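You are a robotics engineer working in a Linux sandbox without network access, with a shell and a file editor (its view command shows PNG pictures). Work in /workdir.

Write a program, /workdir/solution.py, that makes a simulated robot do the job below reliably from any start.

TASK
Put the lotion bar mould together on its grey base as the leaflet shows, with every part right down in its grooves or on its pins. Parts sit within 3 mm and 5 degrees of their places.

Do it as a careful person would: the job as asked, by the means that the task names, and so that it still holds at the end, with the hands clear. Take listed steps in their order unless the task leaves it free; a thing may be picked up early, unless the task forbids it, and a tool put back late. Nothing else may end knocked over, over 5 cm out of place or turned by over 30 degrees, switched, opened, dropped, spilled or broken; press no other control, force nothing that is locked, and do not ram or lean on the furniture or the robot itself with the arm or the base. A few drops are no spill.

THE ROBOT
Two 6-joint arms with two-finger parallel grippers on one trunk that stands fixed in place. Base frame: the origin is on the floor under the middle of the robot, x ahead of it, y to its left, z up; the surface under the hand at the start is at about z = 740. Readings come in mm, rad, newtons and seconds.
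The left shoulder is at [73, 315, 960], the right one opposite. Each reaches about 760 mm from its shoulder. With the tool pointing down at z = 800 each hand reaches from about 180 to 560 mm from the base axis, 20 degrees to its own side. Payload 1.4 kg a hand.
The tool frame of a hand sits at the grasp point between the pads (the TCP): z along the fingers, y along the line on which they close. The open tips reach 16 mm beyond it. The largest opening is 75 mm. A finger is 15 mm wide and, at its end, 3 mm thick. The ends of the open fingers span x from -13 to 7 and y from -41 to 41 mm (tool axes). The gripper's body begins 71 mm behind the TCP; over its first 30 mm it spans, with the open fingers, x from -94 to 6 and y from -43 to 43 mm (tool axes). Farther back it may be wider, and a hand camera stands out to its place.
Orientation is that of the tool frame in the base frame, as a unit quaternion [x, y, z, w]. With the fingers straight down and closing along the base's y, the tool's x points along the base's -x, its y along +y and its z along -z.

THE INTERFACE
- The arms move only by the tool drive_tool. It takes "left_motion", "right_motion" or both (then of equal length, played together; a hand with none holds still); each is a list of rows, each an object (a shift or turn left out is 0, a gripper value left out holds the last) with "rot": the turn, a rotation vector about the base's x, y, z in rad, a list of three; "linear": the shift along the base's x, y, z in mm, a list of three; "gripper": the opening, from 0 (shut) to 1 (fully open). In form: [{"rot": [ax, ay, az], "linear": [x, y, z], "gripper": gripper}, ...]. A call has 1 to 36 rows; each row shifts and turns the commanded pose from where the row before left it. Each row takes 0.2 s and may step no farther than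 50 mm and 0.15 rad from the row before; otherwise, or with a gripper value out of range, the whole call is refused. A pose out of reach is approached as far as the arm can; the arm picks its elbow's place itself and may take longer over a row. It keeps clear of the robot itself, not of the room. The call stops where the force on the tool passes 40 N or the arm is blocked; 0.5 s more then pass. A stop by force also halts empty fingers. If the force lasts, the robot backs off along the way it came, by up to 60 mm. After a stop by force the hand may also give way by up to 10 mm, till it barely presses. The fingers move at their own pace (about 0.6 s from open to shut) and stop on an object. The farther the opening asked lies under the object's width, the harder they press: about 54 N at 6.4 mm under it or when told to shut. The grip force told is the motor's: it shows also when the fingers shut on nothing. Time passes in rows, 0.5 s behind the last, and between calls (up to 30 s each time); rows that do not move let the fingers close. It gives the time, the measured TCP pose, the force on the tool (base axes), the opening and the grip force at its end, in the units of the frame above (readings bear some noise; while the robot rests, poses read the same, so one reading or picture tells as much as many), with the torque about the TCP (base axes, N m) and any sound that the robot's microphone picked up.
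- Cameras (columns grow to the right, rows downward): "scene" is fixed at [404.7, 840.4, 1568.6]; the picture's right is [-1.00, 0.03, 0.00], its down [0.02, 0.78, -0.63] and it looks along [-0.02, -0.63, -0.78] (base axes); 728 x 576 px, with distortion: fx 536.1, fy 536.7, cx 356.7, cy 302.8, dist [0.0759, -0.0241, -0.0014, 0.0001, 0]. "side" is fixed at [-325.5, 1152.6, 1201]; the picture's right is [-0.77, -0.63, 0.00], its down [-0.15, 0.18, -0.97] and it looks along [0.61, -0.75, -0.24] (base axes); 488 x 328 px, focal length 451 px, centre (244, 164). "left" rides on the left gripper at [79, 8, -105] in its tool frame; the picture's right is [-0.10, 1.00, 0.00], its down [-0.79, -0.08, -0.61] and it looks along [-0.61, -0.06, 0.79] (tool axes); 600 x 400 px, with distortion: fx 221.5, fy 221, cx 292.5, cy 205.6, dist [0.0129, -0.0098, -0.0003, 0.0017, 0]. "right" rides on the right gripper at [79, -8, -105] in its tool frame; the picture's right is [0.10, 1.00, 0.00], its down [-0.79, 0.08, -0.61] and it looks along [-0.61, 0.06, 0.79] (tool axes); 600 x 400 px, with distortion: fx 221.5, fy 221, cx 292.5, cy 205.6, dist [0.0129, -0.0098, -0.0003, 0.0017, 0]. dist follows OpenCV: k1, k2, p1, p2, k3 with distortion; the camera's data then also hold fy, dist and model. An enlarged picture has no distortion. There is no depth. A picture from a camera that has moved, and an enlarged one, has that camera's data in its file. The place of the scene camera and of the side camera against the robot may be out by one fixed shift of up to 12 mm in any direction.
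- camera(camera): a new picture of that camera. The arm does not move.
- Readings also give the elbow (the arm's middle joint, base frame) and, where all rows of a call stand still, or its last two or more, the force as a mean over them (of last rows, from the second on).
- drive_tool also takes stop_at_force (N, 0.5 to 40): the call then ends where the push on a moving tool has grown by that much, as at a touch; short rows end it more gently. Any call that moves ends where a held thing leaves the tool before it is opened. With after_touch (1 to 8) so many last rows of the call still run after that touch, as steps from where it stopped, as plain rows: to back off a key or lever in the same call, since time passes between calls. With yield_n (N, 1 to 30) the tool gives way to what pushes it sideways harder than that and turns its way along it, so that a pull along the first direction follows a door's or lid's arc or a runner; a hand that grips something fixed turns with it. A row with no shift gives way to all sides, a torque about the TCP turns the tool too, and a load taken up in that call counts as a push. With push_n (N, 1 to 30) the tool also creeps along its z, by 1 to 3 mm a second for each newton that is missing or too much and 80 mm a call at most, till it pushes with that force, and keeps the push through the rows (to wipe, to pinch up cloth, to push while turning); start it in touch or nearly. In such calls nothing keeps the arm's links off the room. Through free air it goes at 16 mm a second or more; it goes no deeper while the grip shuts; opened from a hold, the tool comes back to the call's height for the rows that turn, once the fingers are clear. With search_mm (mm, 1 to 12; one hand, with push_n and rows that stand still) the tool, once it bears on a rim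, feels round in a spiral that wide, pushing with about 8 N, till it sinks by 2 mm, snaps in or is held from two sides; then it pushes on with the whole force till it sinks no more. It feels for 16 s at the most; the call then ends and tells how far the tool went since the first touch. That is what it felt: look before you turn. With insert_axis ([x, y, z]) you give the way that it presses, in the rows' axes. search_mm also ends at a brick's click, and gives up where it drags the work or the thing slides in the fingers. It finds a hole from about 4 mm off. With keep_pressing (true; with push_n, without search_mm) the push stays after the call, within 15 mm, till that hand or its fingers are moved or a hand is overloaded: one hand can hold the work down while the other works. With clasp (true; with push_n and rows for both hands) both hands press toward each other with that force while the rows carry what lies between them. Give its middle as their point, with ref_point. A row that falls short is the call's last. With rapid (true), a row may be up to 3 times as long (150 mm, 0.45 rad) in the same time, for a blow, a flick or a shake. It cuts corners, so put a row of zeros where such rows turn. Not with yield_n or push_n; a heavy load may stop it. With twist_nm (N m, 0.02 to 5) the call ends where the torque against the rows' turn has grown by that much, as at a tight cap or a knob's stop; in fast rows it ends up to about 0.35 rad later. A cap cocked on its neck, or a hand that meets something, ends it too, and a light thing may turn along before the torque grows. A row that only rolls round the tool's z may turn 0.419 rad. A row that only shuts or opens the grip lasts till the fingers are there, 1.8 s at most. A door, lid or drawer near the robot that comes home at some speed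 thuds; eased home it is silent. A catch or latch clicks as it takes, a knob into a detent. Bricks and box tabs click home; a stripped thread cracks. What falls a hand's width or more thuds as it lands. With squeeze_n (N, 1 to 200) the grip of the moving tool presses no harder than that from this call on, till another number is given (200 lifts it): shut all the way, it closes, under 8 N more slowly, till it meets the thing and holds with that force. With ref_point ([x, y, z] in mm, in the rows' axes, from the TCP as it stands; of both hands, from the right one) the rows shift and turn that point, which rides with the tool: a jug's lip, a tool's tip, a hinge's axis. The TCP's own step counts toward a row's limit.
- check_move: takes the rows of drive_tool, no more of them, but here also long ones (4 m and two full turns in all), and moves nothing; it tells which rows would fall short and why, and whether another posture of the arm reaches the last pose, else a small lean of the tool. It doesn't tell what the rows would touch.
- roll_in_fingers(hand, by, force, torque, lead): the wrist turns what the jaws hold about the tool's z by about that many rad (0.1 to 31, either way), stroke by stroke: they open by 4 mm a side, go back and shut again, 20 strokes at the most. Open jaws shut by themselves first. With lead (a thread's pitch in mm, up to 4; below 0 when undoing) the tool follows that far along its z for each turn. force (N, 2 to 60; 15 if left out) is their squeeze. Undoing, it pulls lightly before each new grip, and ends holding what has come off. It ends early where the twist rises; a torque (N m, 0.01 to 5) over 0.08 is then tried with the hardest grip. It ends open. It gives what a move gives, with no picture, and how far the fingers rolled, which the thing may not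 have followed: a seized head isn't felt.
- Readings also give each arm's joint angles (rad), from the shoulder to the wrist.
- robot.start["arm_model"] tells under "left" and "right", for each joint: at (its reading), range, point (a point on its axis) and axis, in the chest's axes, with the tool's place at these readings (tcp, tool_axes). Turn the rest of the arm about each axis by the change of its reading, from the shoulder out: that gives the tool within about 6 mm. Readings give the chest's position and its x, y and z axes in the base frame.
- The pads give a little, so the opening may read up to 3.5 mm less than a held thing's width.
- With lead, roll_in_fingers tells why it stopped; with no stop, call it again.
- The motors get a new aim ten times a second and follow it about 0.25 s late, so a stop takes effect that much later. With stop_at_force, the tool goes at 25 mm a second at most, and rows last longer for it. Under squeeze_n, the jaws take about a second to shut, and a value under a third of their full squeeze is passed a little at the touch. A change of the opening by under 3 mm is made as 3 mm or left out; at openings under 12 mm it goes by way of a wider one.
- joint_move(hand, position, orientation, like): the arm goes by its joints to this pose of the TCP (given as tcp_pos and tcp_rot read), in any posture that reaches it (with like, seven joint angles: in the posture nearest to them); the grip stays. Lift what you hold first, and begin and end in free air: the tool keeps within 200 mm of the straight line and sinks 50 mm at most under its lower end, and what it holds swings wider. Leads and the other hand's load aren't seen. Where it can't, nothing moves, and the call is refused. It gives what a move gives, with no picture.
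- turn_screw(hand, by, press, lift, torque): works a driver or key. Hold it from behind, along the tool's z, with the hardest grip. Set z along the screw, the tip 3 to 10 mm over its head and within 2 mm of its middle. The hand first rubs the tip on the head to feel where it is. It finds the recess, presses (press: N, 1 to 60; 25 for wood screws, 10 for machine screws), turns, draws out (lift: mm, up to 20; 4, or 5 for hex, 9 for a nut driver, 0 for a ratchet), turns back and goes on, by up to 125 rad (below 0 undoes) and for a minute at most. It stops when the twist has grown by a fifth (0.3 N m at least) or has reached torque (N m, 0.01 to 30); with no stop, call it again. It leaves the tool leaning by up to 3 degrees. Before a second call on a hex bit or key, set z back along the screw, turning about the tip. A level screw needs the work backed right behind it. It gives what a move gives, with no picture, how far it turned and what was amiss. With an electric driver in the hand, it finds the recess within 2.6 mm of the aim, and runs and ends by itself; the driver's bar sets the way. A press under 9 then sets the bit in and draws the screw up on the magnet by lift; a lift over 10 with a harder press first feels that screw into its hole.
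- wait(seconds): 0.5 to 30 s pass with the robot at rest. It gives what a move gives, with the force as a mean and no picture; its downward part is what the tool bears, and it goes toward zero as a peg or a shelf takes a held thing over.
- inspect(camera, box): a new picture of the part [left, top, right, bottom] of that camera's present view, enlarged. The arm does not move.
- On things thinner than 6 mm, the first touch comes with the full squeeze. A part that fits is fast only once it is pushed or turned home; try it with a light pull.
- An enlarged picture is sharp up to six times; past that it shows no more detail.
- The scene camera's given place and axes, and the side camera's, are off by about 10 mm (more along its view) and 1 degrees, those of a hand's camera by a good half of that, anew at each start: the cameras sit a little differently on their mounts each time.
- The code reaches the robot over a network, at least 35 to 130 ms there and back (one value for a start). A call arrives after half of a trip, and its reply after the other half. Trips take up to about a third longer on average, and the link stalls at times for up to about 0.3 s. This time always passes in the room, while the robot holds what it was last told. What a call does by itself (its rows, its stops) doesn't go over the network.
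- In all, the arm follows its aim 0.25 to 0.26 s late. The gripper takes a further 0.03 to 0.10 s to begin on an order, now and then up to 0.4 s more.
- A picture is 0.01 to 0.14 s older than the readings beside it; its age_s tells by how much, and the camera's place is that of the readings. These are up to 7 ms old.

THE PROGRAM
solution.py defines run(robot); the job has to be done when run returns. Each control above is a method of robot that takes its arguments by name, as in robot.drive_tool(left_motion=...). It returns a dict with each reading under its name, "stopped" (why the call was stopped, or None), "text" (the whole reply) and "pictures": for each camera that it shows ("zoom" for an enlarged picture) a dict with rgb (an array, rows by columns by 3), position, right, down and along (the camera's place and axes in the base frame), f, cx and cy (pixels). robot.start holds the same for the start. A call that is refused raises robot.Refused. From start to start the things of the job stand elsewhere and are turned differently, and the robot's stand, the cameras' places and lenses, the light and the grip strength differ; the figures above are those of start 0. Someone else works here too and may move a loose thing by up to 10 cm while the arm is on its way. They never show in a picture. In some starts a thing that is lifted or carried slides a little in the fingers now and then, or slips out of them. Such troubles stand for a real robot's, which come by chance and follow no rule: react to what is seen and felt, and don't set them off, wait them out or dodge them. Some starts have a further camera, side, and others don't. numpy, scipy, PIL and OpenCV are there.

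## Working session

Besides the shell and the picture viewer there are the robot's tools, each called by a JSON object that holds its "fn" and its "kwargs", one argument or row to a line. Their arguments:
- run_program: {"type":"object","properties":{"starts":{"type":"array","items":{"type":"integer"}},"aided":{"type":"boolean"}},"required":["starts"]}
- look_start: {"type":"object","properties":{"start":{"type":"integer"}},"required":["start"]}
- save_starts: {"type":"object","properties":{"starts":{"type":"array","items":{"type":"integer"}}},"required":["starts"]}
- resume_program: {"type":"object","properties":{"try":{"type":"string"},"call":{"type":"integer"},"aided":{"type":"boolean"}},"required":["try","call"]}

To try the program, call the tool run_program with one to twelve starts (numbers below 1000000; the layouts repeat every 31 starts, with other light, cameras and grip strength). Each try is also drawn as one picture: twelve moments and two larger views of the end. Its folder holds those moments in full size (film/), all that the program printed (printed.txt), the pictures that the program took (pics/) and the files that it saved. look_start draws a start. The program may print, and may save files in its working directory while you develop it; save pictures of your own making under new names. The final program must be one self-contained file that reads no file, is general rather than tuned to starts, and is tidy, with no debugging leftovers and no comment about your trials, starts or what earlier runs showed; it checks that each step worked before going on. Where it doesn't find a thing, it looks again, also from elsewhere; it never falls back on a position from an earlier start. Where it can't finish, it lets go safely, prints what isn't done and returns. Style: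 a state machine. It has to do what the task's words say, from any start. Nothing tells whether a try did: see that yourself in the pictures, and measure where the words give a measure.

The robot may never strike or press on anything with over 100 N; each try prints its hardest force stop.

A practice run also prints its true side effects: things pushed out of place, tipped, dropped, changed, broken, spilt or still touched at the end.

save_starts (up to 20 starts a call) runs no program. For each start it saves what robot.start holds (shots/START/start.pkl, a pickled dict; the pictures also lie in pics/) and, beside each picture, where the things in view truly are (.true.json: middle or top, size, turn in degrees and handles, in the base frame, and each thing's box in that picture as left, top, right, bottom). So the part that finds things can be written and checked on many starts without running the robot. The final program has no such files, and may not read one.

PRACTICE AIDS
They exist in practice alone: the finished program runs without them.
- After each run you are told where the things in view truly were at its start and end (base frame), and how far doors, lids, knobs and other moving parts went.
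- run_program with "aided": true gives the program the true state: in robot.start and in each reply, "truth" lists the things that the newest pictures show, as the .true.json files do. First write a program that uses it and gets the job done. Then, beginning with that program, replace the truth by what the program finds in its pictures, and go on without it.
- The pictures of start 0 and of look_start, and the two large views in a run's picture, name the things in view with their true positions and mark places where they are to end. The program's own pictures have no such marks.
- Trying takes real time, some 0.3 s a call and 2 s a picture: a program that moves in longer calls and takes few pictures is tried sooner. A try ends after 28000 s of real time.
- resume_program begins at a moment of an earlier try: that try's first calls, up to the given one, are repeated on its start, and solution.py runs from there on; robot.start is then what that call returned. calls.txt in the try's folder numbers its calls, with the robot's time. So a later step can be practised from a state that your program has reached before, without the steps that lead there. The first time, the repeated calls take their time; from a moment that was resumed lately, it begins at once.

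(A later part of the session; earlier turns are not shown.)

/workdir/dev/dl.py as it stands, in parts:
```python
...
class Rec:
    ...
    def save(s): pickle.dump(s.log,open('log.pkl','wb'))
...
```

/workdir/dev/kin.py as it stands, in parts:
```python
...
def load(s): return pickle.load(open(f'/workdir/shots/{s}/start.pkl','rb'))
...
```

```bash
cd /workdir; cat runs/009_start4/printed.txt; python3 -c "
import pickle,numpy as np,cv2
from PIL import Image
L=pickle.load(open('runs/009_start4/log.pkl','rb'))
ims=[];last=None
for n,k,r in L:
    if 'left_tcp_pos' in r: last=r
    if n!='inspect': continue
    p=r['pictures']['zoom']; a=(255*(p['rgb']/255.)**.55).astype(np.uint8); s=900/a.shape[1]; a=cv2.resize(a,(900,int(a.shape[0]*s)),interpolation=cv2.INTER_CUBIC)[:590]
    from scipy.spatial.transform import Rotation as Rot
    R=Rot.from_quat(last['left_tcp_rot']).as_matrix(); t=np.array(last['left_tcp_pos'])
    if k['camera']=='side':
        def pr(x):
            d=t+R@x-p['position']; z=d@p['along']; return (int(s*(p['cx']+p['f']*(d@p['right'])/z)),int(s*(p['cy']+p['f']*(d@p['down'])/z)))
        ax=0 if r['tag']=='profile' else 1
        for u in range(-100,70,10):
            for z in range(-90,40,10):
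                x=np.zeros(3);x[ax]=u;x[2]=z; cv2.circle(a,pr(x),4 if u==0 and z==0 else 1,(255,0,0),-1)
    ims.append(a)
Image.fromarray(np.vstack([np.hstack(ims[:2]),np.hstack([ims[3],ims[5]])])).save('pics/m0.png')
"
```

```text
-59.531129923587606 27.168415182234757 1276.5885907370473
 left t 2.0 pos [309.9 484.8 994.8] err [-20.1   4.8  -5.2] [ 4.74  0.85 -4.65] F [-1.9, -1.8, -0.7] w 0.0 41.1
 left t 3.6 pos [310.9 483.1 993.9] err [-19.1   3.1  -6.1] [-31.81 -22.26  84.67] F [1.2, 0.2, 0.9] w 21.9 0.1
 left t 9.1 pos [381.9 202.7 893.9] err [-18.1   2.7  -6.1] [-35.99 -38.3   76.47] F [-0.1, 0.1, 1.9] w 75.0 0.0
 left t 11.1 pos [381.7 202.6 893.4] err [-18.3   2.6  -6.6] [-35.99 -38.3   76.47] F [-1.1, 0.8, -0.1] w 38.1 0.1
 left t 13.1 pos [381.8 202.8 893.4] err [-18.2   2.8  -6.6] [-35.99 -38.3   76.47] F [-0.8, -0.5, 1.1] w 15.0 0.1
```

View /workdir/pics/m0.png

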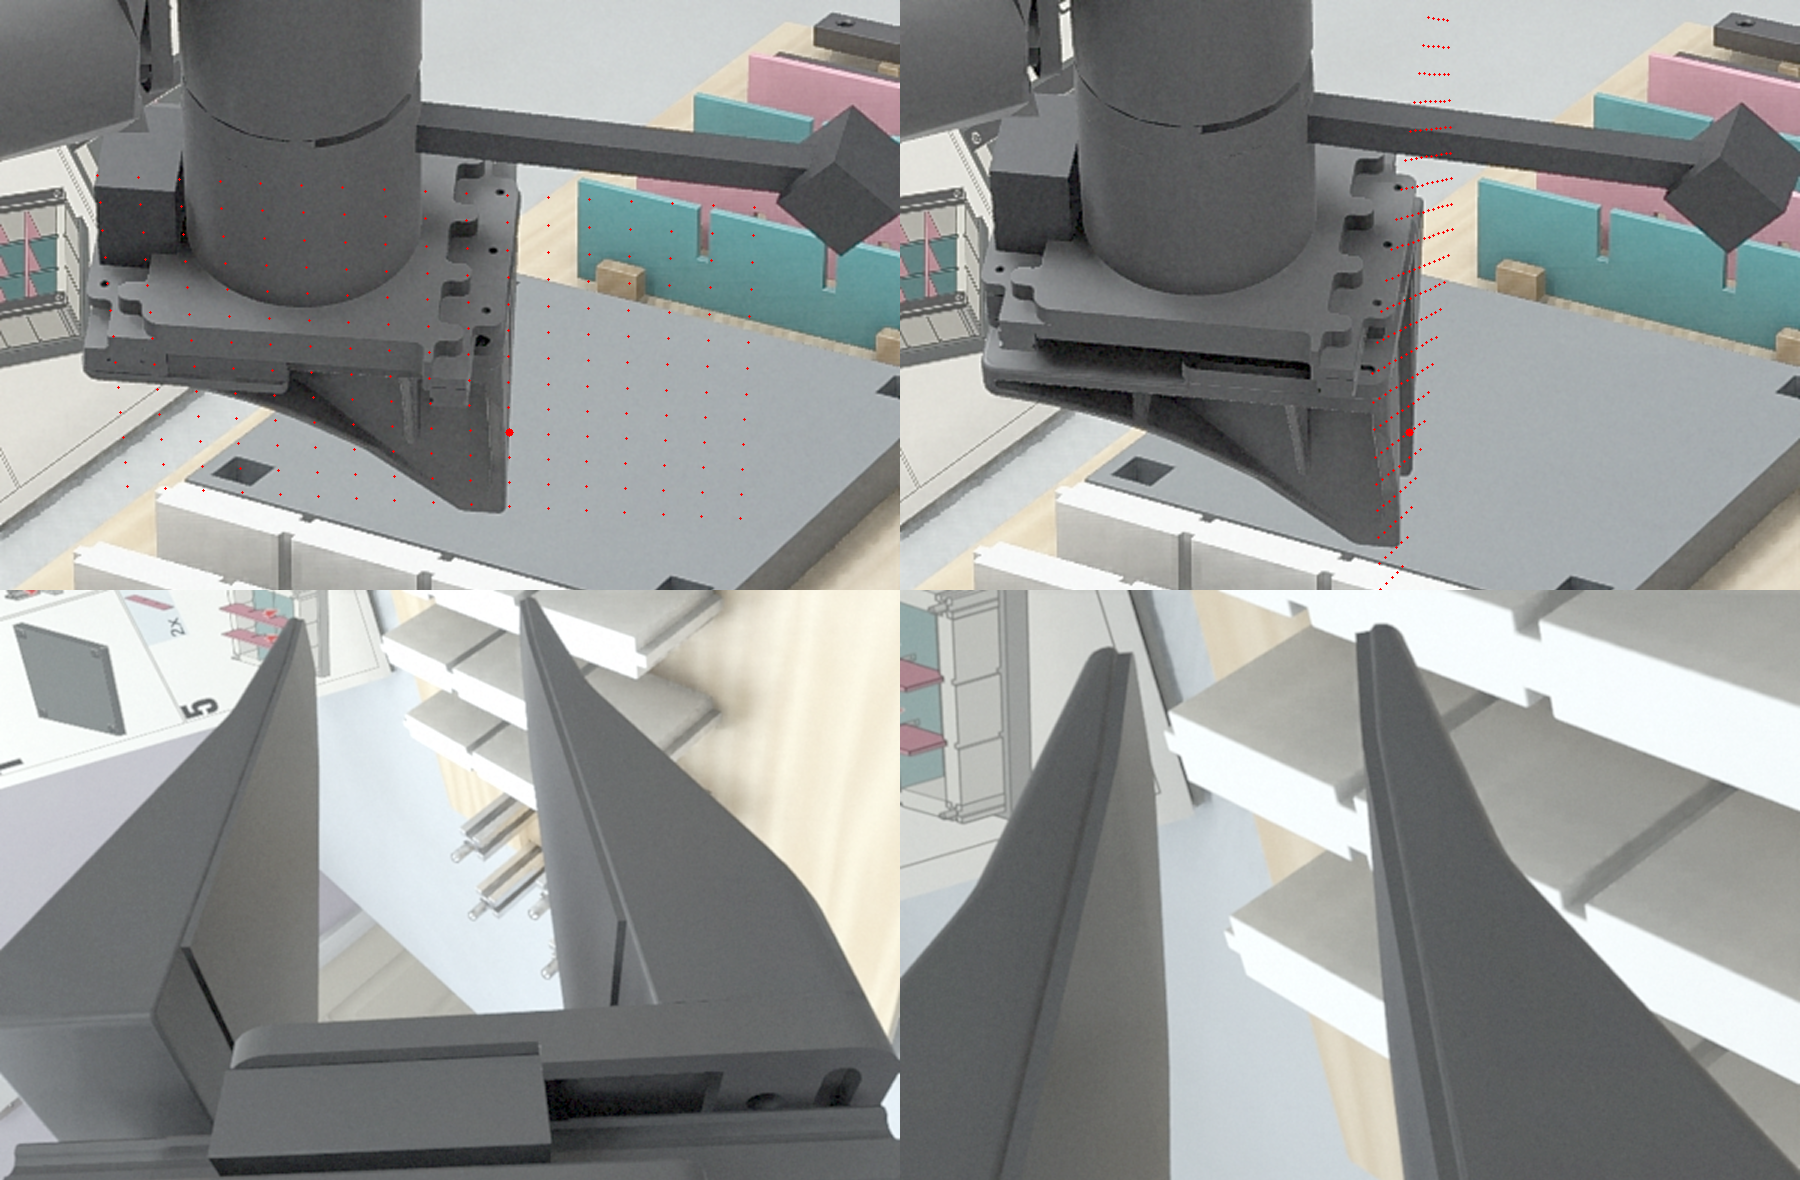

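```bash
cd /workdir; ls; ls dev runs; wc -l dev/*.py; cat dev/dl.py; cat dev/kin.py
```

```text
dev
pics
runs
shots
solution.py
start0
summ.py
dev:
__pycache__
an3.py
an4.py
an5.py
an6.py
dl.py
fit1.py
fit2.pkl
fit2.py
fit3.py
geo.py
groups.pkl
kin.py
poses10.pkl
poses15.pkl
poses4.pkl

runs:
002_start1
004_start1
005_start1
006_start7
007_start10
007_start15
007_start4
008_start10
008_start4
009_start4
   10 dev/an3.py
   25 dev/an4.py
   27 dev/an5.py
   36 dev/an6.py
   39 dev/dl.py
   25 dev/fit1.py
   14 dev/fit2.py
   20 dev/fit3.py
  134 dev/geo.py
   27 dev/kin.py
  357 total
import numpy as np, pickle, time
from scipy.spatial.transform import Rotation as Rot
np.set_printoptions(precision=2,suppress=True,linewidth=200)
def rv(v): return Rot.from_rotvec(v).as_matrix()
def lg(R): return Rot.from_matrix(R).as_rotvec()
def Rz(d): return rv([0,0,np.radians(d)])
def Ry(d): return rv([0,np.radians(d),0])
def Rx(d): return rv([np.radians(d),0,0])
DOWN=np.diag([-1.,1,-1])
class Rec:
    def __init__(s,robot): s.r=robot; s.start=robot.start; s.log=[('start',{},robot.start)]; s.last=robot.start; s.tag=None
    def __getattr__(s,n):
        f=getattr(s.r,n)
        def g(**k):
            r=f(**k); r['tag']=s.tag; s.log.append((n,k,r))
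            if 'left_tcp_pos' in r: s.last=r
            return r
        return g
    def save(s): pickle.dump(s.log,open('log.pkl','wb'))
class Arm:
    def __init__(s,rb,h):
        s.rb=rb;s.h=h;s.p,s.R=s.meas()
    def meas(s):
        r=s.rb.last; return np.array(r[s.h+'_tcp_pos']),Rot.from_quat(r[s.h+'_tcp_rot']).as_matrix()
    def go(s,p,R=None,g=None,v=30,w=0.12,hold=0,**kw):
        p=np.array(p,float); R=s.R if R is None else R
        d=p-s.p; a=lg(R@s.R.T); n=int(max(1,np.ceil(np.linalg.norm(d)/v),np.ceil(np.linalg.norm(a)/w)))
        row={'linear':list(d/n),'rot':list(a/n)}
        if g is not None: row['gripper']=g
        rows=[row]*n+[{'linear':[0,0,0]}]*hold
        while rows:
            r=s.rb.drive_tool(**{s.h+'_motion':rows[:36]},**kw); rows=rows[36:]
            if r['stopped']: break
        if r['stopped']: print('STOP',r['stopped']); s.p,s.R=s.meas()
        else: s.p,s.R=p,R
        return r
    def show(s,t=''):
        p,R=s.meas(); r=s.rb.last
        print(t,s.h,'t',r['t'],'pos',p,'err',p-s.p,np.degrees(lg(R@s.R.T)),'F',r[s.h+'_ft_force'],'w',r[s.h+'_width'],r[s.h+'_grip_force'])
import numpy as np, pickle
from scipy.spatial.transform import Rotation as Rot
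def load(s): return pickle.load(open(f'/workdir/shots/{s}/start.pkl','rb'))
def rv(v): return Rot.from_rotvec(v).as_matrix()
class Kin:
    def __init__(s,start,hand):
        m=start['arm_model'][hand]
        idx=[0,1,3,4,5,6]
        s.c=np.array(start['chest position'])
        s.q0=np.array(m['at'])[idx]; s.rng=np.array(m['range'])[idx]
        s.P=np.array(m['point'])[idx]+s.c; s.A=np.array(m['axis'])[idx]; s.A/=np.linalg.norm(s.A,axis=1)[:,None]
        s.t=np.array(m['tcp'])+s.c; s.R=Rot.from_matrix(np.array(m['tool_axes']).T).as_matrix()
    def fk(s,q,full=False):
        R=np.eye(3);t=np.zeros(3);Ps=[];As=[]
        for i in range(6):
            Ps.append(R@s.P[i]+t);As.append(R@s.A[i])
            r=rv(s.A[i]*(q[i]-s.q0[i])); t=t+R@(s.P[i]-r@s.P[i]); R=R@r
        p=R@s.t+t
        if full: return p,R@s.R,np.array(Ps),np.array(As)
        return p,R@s.R
if __name__=='__main__':
    np.set_printoptions(precision=2,suppress=True)
    for st in (0,1,7):
      for h in ('left','right'):
        k=Kin(load(st),h)
        p,R,P,A=k.fk([0,0,np.pi/2,0,np.pi/2,0],True)
        print(st,h,p,R.round(3).tolist());print(np.c_[P,A])
```

```bash
cd /workdir; cat dev/geo.py; cat summ.py
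```

```text
"""Offline: parametric model + bundle adjustment to measure the kit."""
import numpy as np, cv2, pickle, json, sys
from scipy.spatial.transform import Rotation as Rot
from PIL import Image
np.set_printoptions(precision=2,suppress=True,linewidth=200)
def rv(v): return Rot.from_rotvec(v).as_matrix()
PAR=dict(sock=86,sockw=9.25,sockd=12,post=8,pg=3.2,pgd=5,posth=54,pinr=3,pinh=67,pint=1.8,pinc=1.2,
 wl=82.5,wb=77.5,wt=2.3,ww=8,wh=42,wg=26,wgw=3,wgd=4.5,dl=82,dt=2,dh=42,ds=26,dsw=3.3,dsd=22,ps=26,psw=3.3,psd=22,
 bl=98,bw=9,bh=10,bhole=86,bhr=5,bz=8,
 wy0=147,wdy=49,py0=344,pdy=48,px=28,dy0=-147,ddy=-48,by0=-341,bdy=-50,pz=0,
 hx=44,hy0=328,hy1=408,hh=8, kx=58,kl=10,ky0=3,ky1=11,kh=12, mx=60,ml=5,mw=12, bdx0=-160,bdx1=130,bdy0=-420,bdy1=420,bdh=9,baseh=20,basew=102)
def prism(poly,z0,z1,bottom=True):
    poly=np.array(poly,float); E=[]
    for a,b in zip(poly,np.roll(poly,-1,0)):
        E.append([[*a,z1],[*b,z1]]); E.append([[*a,z0],[*a,z1]])
        if bottom: E.append([[*a,z0],[*b,z0]])
    return E
def ring(c,r,z,n=16):
    t=np.arange(n+1)*2*np.pi/n; P=np.c_[c[0]+r*np.cos(t),c[1]+r*np.sin(t),np.full(n+1,z)]
    return [[a,b] for a,b in zip(P[:-1],P[1:])]
def rect(x0,x1,y0,y1): return [(x0,y0),(x1,y0),(x1,y1),(x0,y1)]
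def quad(q):
    q=np.array(q,float); return np.r_[q,(q*[-1,1])[::-1],q*[-1,-1],(q*[1,-1])[::-1]]
def model(p):
    g=type('P',(),p); out=[]
    def add(name,E,B,o): out.append((name,np.array(E,float)+o,np.array(B,float).reshape(-1,3,2)+np.array(o)[:,None]))
    w=g.basew; E=prism(rect(-w,w,-w,w),0,g.baseh); a,b=g.sock-g.sockw,g.sock+g.sockw; z=g.baseh-g.sockd
    for sx in(-1,1):
        for sy in(-1,1): E+=prism(rect(sx*a,sx*b,sy*a,sy*b),z,g.baseh)
    B=[[-w,w,-w,w,0,z],[-a,a,-w,w,0,g.baseh],[-w,w,-a,a,0,g.baseh],[b,w,-w,w,0,g.baseh],[-w,-b,-w,w,0,g.baseh],[-w,w,b,w,0,g.baseh],[-w,w,-w,-b,0,g.baseh]]
    add('base',E,B,[0,0,0])
    h,c,k=g.post,g.post-g.pgd,g.pg
    for sx in(-1,1):
        for j in(0,1):
            E=prism(quad([(c,k),(h,k),(h,h),(k,h),(k,c)]),0,g.posth)+ring((0,0),g.pint,g.pinh)+ring((0,0),g.pinr,g.pinh-g.pinc)
            B=[[-c,c,-c,c,0,g.posth],[-2.2,2.2,-2.2,2.2,0,g.pinh-1.3]]+[[min(x*k,x*h),max(x*k,x*h),min(y*k,y*h),max(y*k,y*h),0,g.posth] for x in(-1,1) for y in(-1,1)]
            add('post',E,B,[sx*g.px,g.py0+j*g.pdy,g.pz])
    for j in range(4):
        a,b,c=g.wg-g.wgw,g.wg+g.wgw,g.ww-g.wgd
        E=prism(quad([(g.wl,g.wt),(g.wb,g.wt),(g.wb,g.ww),(b,g.ww),(b,c),(a,c),(a,g.ww)]),0,g.wh)
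        B=[[-g.wl,g.wl,-g.wt,g.wt,0,g.wh],[-g.wb,g.wb,-c,c,0,g.wh],[-a,a,-g.ww,g.ww,0,g.wh],[b,g.wb,-g.ww,g.ww,0,g.wh],[-g.wb,-b,-g.ww,g.ww,0,g.wh]]
        add('wall',E,B,[0,g.wy0+j*g.wdy,0])
    for j in range(4):
        s,sw,sd=(g.ds,g.dsw,g.dsd) if j%2==0 else (g.ps,g.psw,g.psd)
        a,b=s-sw,s+sw; H=g.dh; L=g.dl; z=H-sd
        poly=np.array([(L,0),(L,H),(b,H),(b,z),(a,z),(a,H),(-a,H),(-a,z),(-b,z),(-b,H),(-L,H),(-L,0)],float)
        B=np.array([[-L,L,-g.dt,g.dt,0,z],[-a,a,-g.dt,g.dt,0,H],[b,L,-g.dt,g.dt,0,H],[-L,-b,-g.dt,g.dt,0,H]],float)
        if j%2: poly[:,1]=H-poly[:,1]; B[:,4:]=(H-B[:,4:])[:,::-1]
        E=np.array(prism(poly,-g.dt,g.dt))[:,:,[0,2,1]]
        add('div',E,B,[0,g.dy0+j*g.ddy,0])
        for sx in(-1,1):
            for sy in(-1,1):
                r=[sx*g.kx-g.kl,sx*g.kx+g.kl,*sorted((sy*g.ky0,sy*g.ky1))]
                add('blk',prism(rect(*r),0,g.kh),[r+[0,g.kh]],[0,g.dy0+j*g.ddy,0])
    for j in range(2):
        r=[-g.bl,g.bl,-g.bw,g.bw]
        add('bar',prism(rect(*r),0,g.bh)+ring((g.bhole,0),g.bhr,g.bh)+ring((-g.bhole,0),g.bhr,g.bh),[r+[0,g.bh]],[0,g.by0+j*g.bdy,g.bz])
        for sx in(-1,1):
            r=[sx*g.mx-g.ml,sx*g.mx+g.ml,-g.mw,g.mw]; add('blk',prism(rect(*r),0,g.bz),[r+[0,g.bz]],[0,g.by0+j*g.bdy,0])
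    r=[-g.hx,g.hx,g.hy0,g.hy1]; add('holder',prism(rect(*r),0,g.hh),[r+[0,g.hh]],[0,0,0])
    r=[g.bdx0,g.bdx1,g.bdy0,g.bdy1]; add('board',prism(rect(*r),-g.bdh,0),[r+[-g.bdh,0]],[0,0,0])
    return np.concatenate([e for n,e,b in out]),np.concatenate([b for n,e,b in out]),np.concatenate([[n]*len(e) for n,e,b in out])
def visible(X,c,B):
    d=c-X; L=np.linalg.norm(d,axis=1); d=d/L[:,None]; inv=1/np.where(abs(d)<1e-9,1e-9,d)
    lo=(B[None,:,:,0]+.05-X[:,None])*inv[:,None]; hi=(B[None,:,:,1]-.05-X[:,None])*inv[:,None]
    t0=np.minimum(lo,hi).max(2); t1=np.maximum(lo,hi).min(2)
    return ~((t1>np.maximum(t0,0))&(t0<L[:,None])).any(1)
class V:
    def __init__(s,p,cam):
        s.rgb=np.ascontiguousarray(p['rgb']); s.f=p['f']; s.fy=p.get('fy',p['f']); s.c=np.array([p['cx'],p['cy']]); s.cam=cam
        if 'dist' in p:
            K=np.array([[s.f,0,s.c[0]-OFF],[0,s.fy,s.c[1]-OFF],[0,0,1]]); s.rgb=cv2.undistort(s.rgb,K,np.array(p['dist'],float))
        s.im=cv2.GaussianBlur(s.rgb.astype(np.float32),(0,0),.7); s.mask=None
    def proj(s,X):
        P=(X-s.cam['p'])@s.cam['R']; return P[:,:2]/np.maximum(P[:,2:],1)*[s.f,s.fy]+s.c-OFF,P[:,2]
OFF=0.5
def camof(p,o): 
    return dict(p=np.array(p['position'],float)-o,R=Rot.from_matrix(np.c_[p['right'],p['down'],p['along']]).as_matrix())
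def samples(v,M,step=6):
    E,B,N=M; a,za=v.proj(E[:,0]); b,zb=v.proj(E[:,1])
    L=np.linalg.norm(a-b,axis=1); n=np.where((za>15)|(zb>15),np.clip(np.round(L/step),0,300),0).astype(int); n[(L>2)&(n==0)&(za>15)]=1
    e=np.repeat(np.arange(len(E)),n); t=np.concatenate([(np.arange(k)+.5)/k for k in n if k])
    X=E[e,0]+t[:,None]*(E[e,1]-E[e,0]); uv,z=v.proj(X); H,W=v.im.shape[:2]
    ok=(z>15)&(uv>6).all(1)&(uv<[W-6,H-6]).all(1); e,t,X,uv=e[ok],t[ok],X[ok],uv[ok]
    ok=visible(X,v.cam['p'],B)
    if v.mask is not None: ok&=~v.mask[uv[:,1].astype(int),uv[:,0].astype(int)]
    e,t,X,uv=e[ok],t[ok],X[ok],uv[ok]
    d=v.proj(X+1e-3*(E[e,1]-E[e,0]))[0]-uv; d/=np.linalg.norm(d,axis=1)[:,None]+1e-12
    return e,t,X,uv,np.c_[-d[:,1],d[:,0]]
def prof(v,uv,n,R):
    o=np.arange(-R-1,R+2.); tg=np.c_[n[:,1],-n[:,0]]; acc=0
    for k in(-1.5,0,1.5):
        m=(uv[:,None]+k*tg[:,None]+o[None,:,None]*n[:,None]).astype(np.float32)
        acc=acc+cv2.remap(v.im,m[...,0],m[...,1],cv2.INTER_LINEAR,borderMode=cv2.BORDER_REPLICATE)/3
    return np.linalg.norm(acc[:,2:]-acc[:,:-2],axis=2)/2
def peaks(G,R):
    o=np.arange(-R,R+1); pk=np.zeros_like(G,bool); pk[:,1:-1]=(G[:,1:-1]>G[:,:-2])&(G[:,1:-1]>=G[:,2:])
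    sc=np.where(pk,np.minimum(G,12)*np.exp(-.5*(o/(R*.6))**2),0); j=np.clip(sc.argmax(1),1,2*R-1); i=np.arange(len(G))
    a,b,c=G[i,j-1],G[i,j],G[i,j+1]; return o[j]+np.clip(.5*(a-c)/np.minimum(a-2*b+c,-1e-6),-.5,.5),np.where(sc[i,j]>0,b,0)
def draw(v,M,k=2):
    e,t,X,uv,n=samples(v,M,2.5); im=cv2.resize(v.rgb,None,fx=k,fy=k,interpolation=cv2.INTER_CUBIC)
    for u in (uv+.5)*k-.5: cv2.circle(im,tuple(int(round(a)) for a in u),0,(255,0,0),-1)
    return im
def camJ(v,X,n):
    uv=v.proj(X)[0]; J=[]; c=v.cam
    for i in range(6):
        d=np.zeros(6); d[i]=1e-3 if i<3 else 1e-5; v.cam=dict(p=c['p']+d[:3],R=rv(d[3:])@c['R']); J.append(((v.proj(X)[0]-uv)*n).sum(1)/d[i])
    v.cam=c; return np.array(J).T
def coarse(vs,M,sig,rng,rounds=5):
    cam=vs[0].cam; sig=np.array(sig)
    for it in range(rounds):
        Js=[];Gs=[];R=45
        for v in vs:
            e,t,X,uv,n=samples(v,M,10); G=prof(v,uv,n,R); G=G/(G+6); G=cv2.GaussianBlur(G,(0,1),max(.8,3-it*.7)); Gs.append(G-G.mean(1,keepdims=True)); Js.append(camJ(v,X,n))
        J=np.concatenate(Js);G=np.concatenate(Gs); mu=np.zeros(6); C=np.diag(sig**2)*.35**it
        for k in range(5):
            D=rng.multivariate_normal(mu,C,3000); S=G[np.arange(len(G)),np.clip(np.round(D@J.T).astype(int)+R,0,2*R)].mean(1)
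            b=D[np.argsort(-S)[:40]]; mu=b[:10].mean(0); C=np.cov(b.T)
        cam['p']=cam['p']+mu[:3]; cam['R']=rv(mu[3:])@cam['R']
    return S.max()
def bundle(views,p,free,Rs):
    cams=list({id(v.cam):v.cam for v in views}.values()); ci={id(c):i for i,c in enumerate(cams)}
    for R in Rs:
        M=model(p); dM={k:(model({**p,k:p[k]+.01})[0]-M[0])/.01 for k in free}; n_=6*len(cams)+len(free); H=np.zeros((n_,n_)); g=np.zeros(n_); st=[]
        for v in views:
            e,t,X,uv,n=samples(v,M); r,s=peaks(prof(v,uv,n,R),R); w=np.clip(s/6,0,1)**2/(1+(r/(R/5))**2)**2
            J=np.zeros((len(e),n_)); i=ci[id(v.cam)]*6; J[:,i:i+6]=camJ(v,X,n)
            for j,k in enumerate(free):
                dX=dM[k][e,0]*(1-t[:,None])+dM[k][e,1]*t[:,None]; J[:,6*len(cams)+j]=((v.proj(X+.01*dX)[0]-uv)*n).sum(1)/.01
            H+=J.T@(J*w[:,None]); g+=J.T@(w*r); st.append(np.median(abs(r[s>4])))
        d=np.linalg.solve(H+np.eye(n_)*.3,g)
        for i,c in enumerate(cams): c['p']=c['p']+d[6*i:6*i+3]; c['R']=rv(d[6*i+3:6*i+6])@c['R']
        for j,k in enumerate(free): p[k]+=d[6*len(cams)+j]
    print('med res',np.array(st)); return np.sqrt(np.diag(np.linalg.inv(H+np.eye(n_)*.3)))[6*len(cams):]
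import json,pickle,glob,os
for s in range(31):
    seen={}
    if not os.path.exists(f'shots/{s}'): continue
    for c in ['scene','left','right','side']:
        try: t=json.load(open(f'shots/{s}/pics/000_{c}.true.json'))
        except: continue
        for th in t['things']:
            seen[(th['name'],tuple(th.get('centre',th.get('top',[]))))]=th
    d=pickle.load(open(f'shots/{s}/start.pkl','rb'))
    td=[k[1] for k in seen if k[0]=='teal divider']
    b=(td[0][0],max(t[1] for t in td)+147)
    w=[(int(k[1][0]-b[0]),int(k[1][1]-b[1]),int(k[1][2]),int(th['yaw']),th['tilt']) for k,th in seen.items() if k[0]=='mould wall' and not (k[1][0]==b[0] and th['yaw']==0)]
    oth=set((k[0],int(k[1][0]-b[0]),int(k[1][1]-b[1]),th['yaw']) for k,th in seen.items() if k[0] not in('mould wall','mould base','mould kit board'))
    if s==0: o0=oth
    print(s,'base',b,'side' in d['pictures'],d['pictures']['scene']['position'].astype(int),int(d['pictures']['scene']['f']),w,oth^o0)
```

View /workdir/start0/pics/000_scene.png

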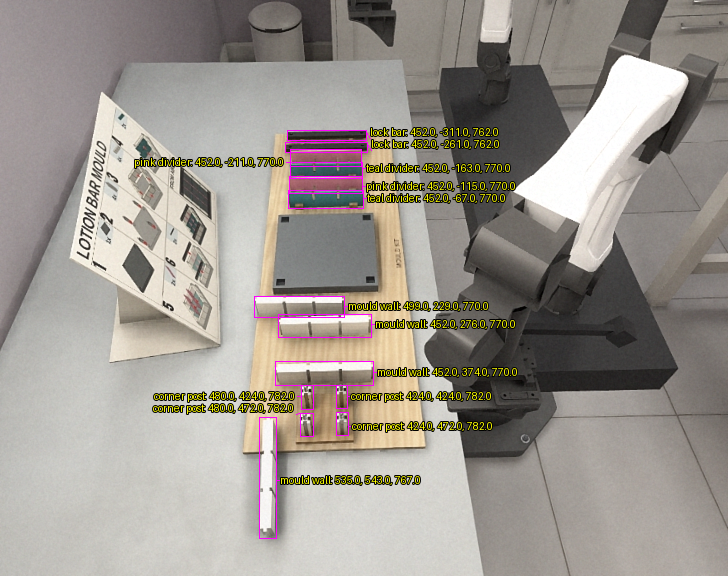

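```bash
cd /workdir; python3 summ.py; cat shots/0/pics/000_scene.true.json | head -60; ls runs/009_start4 runs/009_start4/pics | head -50; cat solution.py
```

```text
0 base (452.0, 80.0) True [ 404  840 1568] 536 [(83, 463, 767, -88, 4), (47, 149, 770, -2, 0)] set()
1 base (502.0, -20.0) True [ 340 1059 1710] 791 [] set()
2 base (552.0, -20.0) True [ 377  644 1657] 568 [(-19, 478, 761, -174, 0), (-20, 151, 770, -11, 0)] set()
3 base (552.0, 80.0) True [ 242  927 1411] 593 [(-65, 491, 761, 144, 0), (-61, 133, 770, 177, 0)] set()
4 base (502.0, 80.0) True [ 562  783 1514] 647 [] set()
5 base (552.0, -70.0) True [ 306  523 1705] 701 [(52, 250, 770, 172, 0), (-115, 147, 770, -178, 0)] set()
6 base (502.0, 30.0) True [ 372 -618 1587] 539 [(38, 493, 761, 174, 0), (32, 142, 770, 167, 0)] set()
7 base (452.0, 130.0) True [ 125  714 1555] 638 [] set()
8 base (552.0, -20.0) True [ 271  608 1642] 692 [(124, 402, 770, 35, 0)] set()
9 base (552.0, -20.0) True [ 350 -713 1532] 560 [(-12, 498, 761, 2, 0)] set()
10 base (502.0, 30.0) True [ 269  655 1625] 675 [] set()
11 base (502.0, 30.0) True [ 233  634 1623] 674 [] set()
12 base (452.0, 130.0) True [ 345  950 1444] 569 [(-54, 478, 761, 17, 0), (31, 143, 770, 12, 0)] set()
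13 base (502.0, -170.0) True [  517 -1137  1701] 781 [(-96, 221, 770, 11, 0), (83, 125, 770, -179, 0), (-98, 154, 770, -3, 0)] set()
14 base (452.0, 130.0) True [ 347 -443 1682] 570 [(107, 392, 770, -117, 0)] set()
15 base (452.0, 130.0) True [ 595  835 1421] 643 [] set()
16 base (502.0, 30.0) True [ 508  719 1603] 666 [] set()
17 base (502.0, 30.0) True [ 181  631 1621] 702 [(-109, 425, 770, 74, 6)] set()
18 base (552.0, -20.0) True [ 234  584 1673] 737 [(-58, 251, 770, 3, 0), (17, 196, 770, -4, 0)] set()
19 base (552.0, -70.0) True [ 150  439 1687] 772 [] set()
20 base (502.0, 130.0) True [ 396 -623 1581] 589 [(-49, 254, 770, -178, 0)] set()
21 base (502.0, 30.0) True [ 634  725 1541] 677 [(-30, 203, 770, 0, 0)] set()
22 base (552.0, -20.0) True [ 338  787 1460] 739 [(-59, 231, 770, 177, 0), (64, 160, 770, 179, 0)] set()
23 base (552.0, -20.0) True [ 128 -982 1694] 791 [(-116, 258, 770, 94, 0)] set()
24 base (452.0, 130.0) True [ 225 -397 1701] 593 [(128, 362, 770, -87, 0)] set()
25 base (552.0, 80.0) True [ 218  594 1714] 598 [(-58, 431, 769, 89, 6), (-77, 152, 770, -169, 0)] set()
26 base (552.0, -70.0) True [  30  362 1673] 528 [(-7, 235, 770, 177, 0)] set()
27 base (502.0, -70.0) True [  98  431 1678] 528 [(-98, 141, 770, 178, 0)] set()
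28 base (552.0, -20.0) True [ 503 -790 1455] 570 [(-79, 409, 770, -97, 0), (-22, 190, 770, -4, 0)] set()
29 base (502.0, -70.0) True [ 346 -626 1629] 522 [] set()
30 base (502.0, 80.0) True [ 318 -632 1542] 621 [(-110, 404, 770, 114, 0), (41, 186, 770, 173, 0)] set()
{"time_s": 0.0, "things": [{"name": "corner post", "centre": [424.0, 472.0, 782.0], "size": [16.0, 16.0, 67.0], "yaw": -90.0, "tilt": 0, "foot_top_z": [749.0, 816.0], "box": [336, 412, 348, 435]}, {"name": "corner post", "centre": [424.0, 424.0, 782.0], "size": [16.0, 16.0, 67.0], "yaw": -90.0, "tilt": 0, "foot_top_z": [749.0, 816.0], "box": [336, 385, 347, 408]}, {"name": "corner post", "centre": [480.0, 472.0, 782.0], "size": [16.0, 16.0, 67.0], "yaw": -90.0, "tilt": 0, "foot_top_z": [749.0, 816.0], "box": [300, 413, 313, 436]}, {"name": "corner post", "centre": [480.0, 424.0, 782.0], "size": [16.0, 16.0, 67.0], "yaw": -90.0, "tilt": 0, "foot_top_z": [749.0, 816.0], "box": [301, 385, 313, 409]}, {"name": "mould wall", "centre": [452.0, 374.0, 770.0], "size": [165.0, 16.0, 42.0], "yaw": 0.0, "tilt": 0, "foot_top_z": [749.0, 791.0], "box": [275, 361, 373, 385]}, {"name": "mould wall", "centre": [535.0, 543.0, 767.0], "size": [165.0, 16.0, 42.0], "yaw": -88.0, "tilt": 4, "foot_top_z": [740.0, 794.0], "box": [259, 417, 276, 538]}, {"name": "mould wall", "centre": [452.0, 276.0, 770.0], "size": [165.0, 16.0, 42.0], "yaw": 0.0, "tilt": 0, "foot_top_z": [749.0, 791.0], "box": [278, 314, 371, 337]}, {"name": "mould wall", "centre": [499.0, 229.0, 770.0], "size": [165.0, 16.0, 42.0], "yaw": -2.0, "tilt": 0, "foot_top_z": [749.0, 791.0], "box": [254, 296, 344, 317]}, {"name": "teal divider", "centre": [452.0, -67.0, 770.0], "size": [164.0, 4.0, 42.0], "yaw": 0.0, "tilt": 0, "foot_top_z": [749.0, 791.0], "box": [288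, 190, 363, 208]}, {"name": "teal divider", "centre": [452.0, -163.0, 770.0], "size": [164.0, 4.0, 42.0], "yaw": 0.0, "tilt": 0, "foot_top_z": [749.0, 791.0], "box": [290, 162, 362, 178]}, {"name": "pink divider", "centre": [452.0, -115.0, 770.0], "size": [164.0, 4.0, 42.0], "yaw": 0.0, "tilt": 0, "foot_top_z": [749.0, 791.0], "box": [289, 176, 362, 193]}, {"name": "pink divider", "centre": [452.0, -211.0, 770.0], "size": [164.0, 4.0, 42.0], "yaw": 0.0, "tilt": 0, "foot_top_z": [749.0, 791.0], "box": [290, 149, 361, 166]}, {"name": "lock bar", "centre": [452.0, -261.0, 762.0], "size": [196.0, 18.0, 10.0], "yaw": 0.0, "tilt": 0, "foot_top_z": [757.0, 767.0], "box": [285, 142, 367, 152]}, {"name": "lock bar", "centre": [452.0, -311.0, 762.0], "size": [196.0, 18.0, 10.0], "yaw": 0.0, "tilt": 0, "foot_top_z": [757.0, 767.0], "box": [287, 130, 366, 140]}]}runs/009_start4:
calls.txt
film
film.png
log.pkl
pics
printed.txt
solution.py

runs/009_start4/pics:
000_left.json
000_left.png
000_right.json
000_right.png
000_scene.json
000_scene.png
000_side.json
000_side.png
002_zoom.json
002_zoom.png
004_zoom.json
004_zoom.png
008_zoom.json
008_zoom.png
010_zoom.json
010_zoom.png
013_zoom.json
013_zoom.png
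014_zoom.json
014_zoom.png
import sys; sys.path.insert(0,'/workdir/dev')
from dl import *
def run(robot):
    rb=Rec(robot); L=Arm(rb,'left')
    cc=robot.start['pictures']['side']
    def zoom(p,h=41):
        d=np.array(p,float)-cc['position']; z=d@cc['along']; u,v=cc['cx']+cc['f']*(d@cc['right'])/z, cc['cy']+cc['f']*(d@cc['down'])/z
        rb.inspect(camera='side',box=[u-h,v-h*.67,u+h,v+h*.67])
    try:
        p=np.array([330,480,1000.]); d=p-cc['position']; az=np.degrees(np.arctan2(d[1],d[0])); el=np.degrees(np.arctan2(-d[2],np.hypot(d[0],d[1]))); print(az,el,np.linalg.norm(d))
        L.go(p,Rz(az+90)@Rx(-el)@DOWN,g=0,hold=4); rb.tag='profile'; zoom(p+[0,0,25]); L.show()
        L.go(p,Rz(az)@Ry(el)@DOWN,g=0.3,hold=4); rb.tag='front'; zoom(p+[0,0,25]); L.show()
        L.go((400,200,900),DOWN,g=1,hold=4)
        for g in (1,.5,.2):
            L.go(L.p,g=g,hold=4); rb.tag=g; L.show(); rb.inspect(camera='left',box=[170,165,430,338])
        rb.inspect(camera='left',box=[250,165,350,231])
    finally: rb.save()
```

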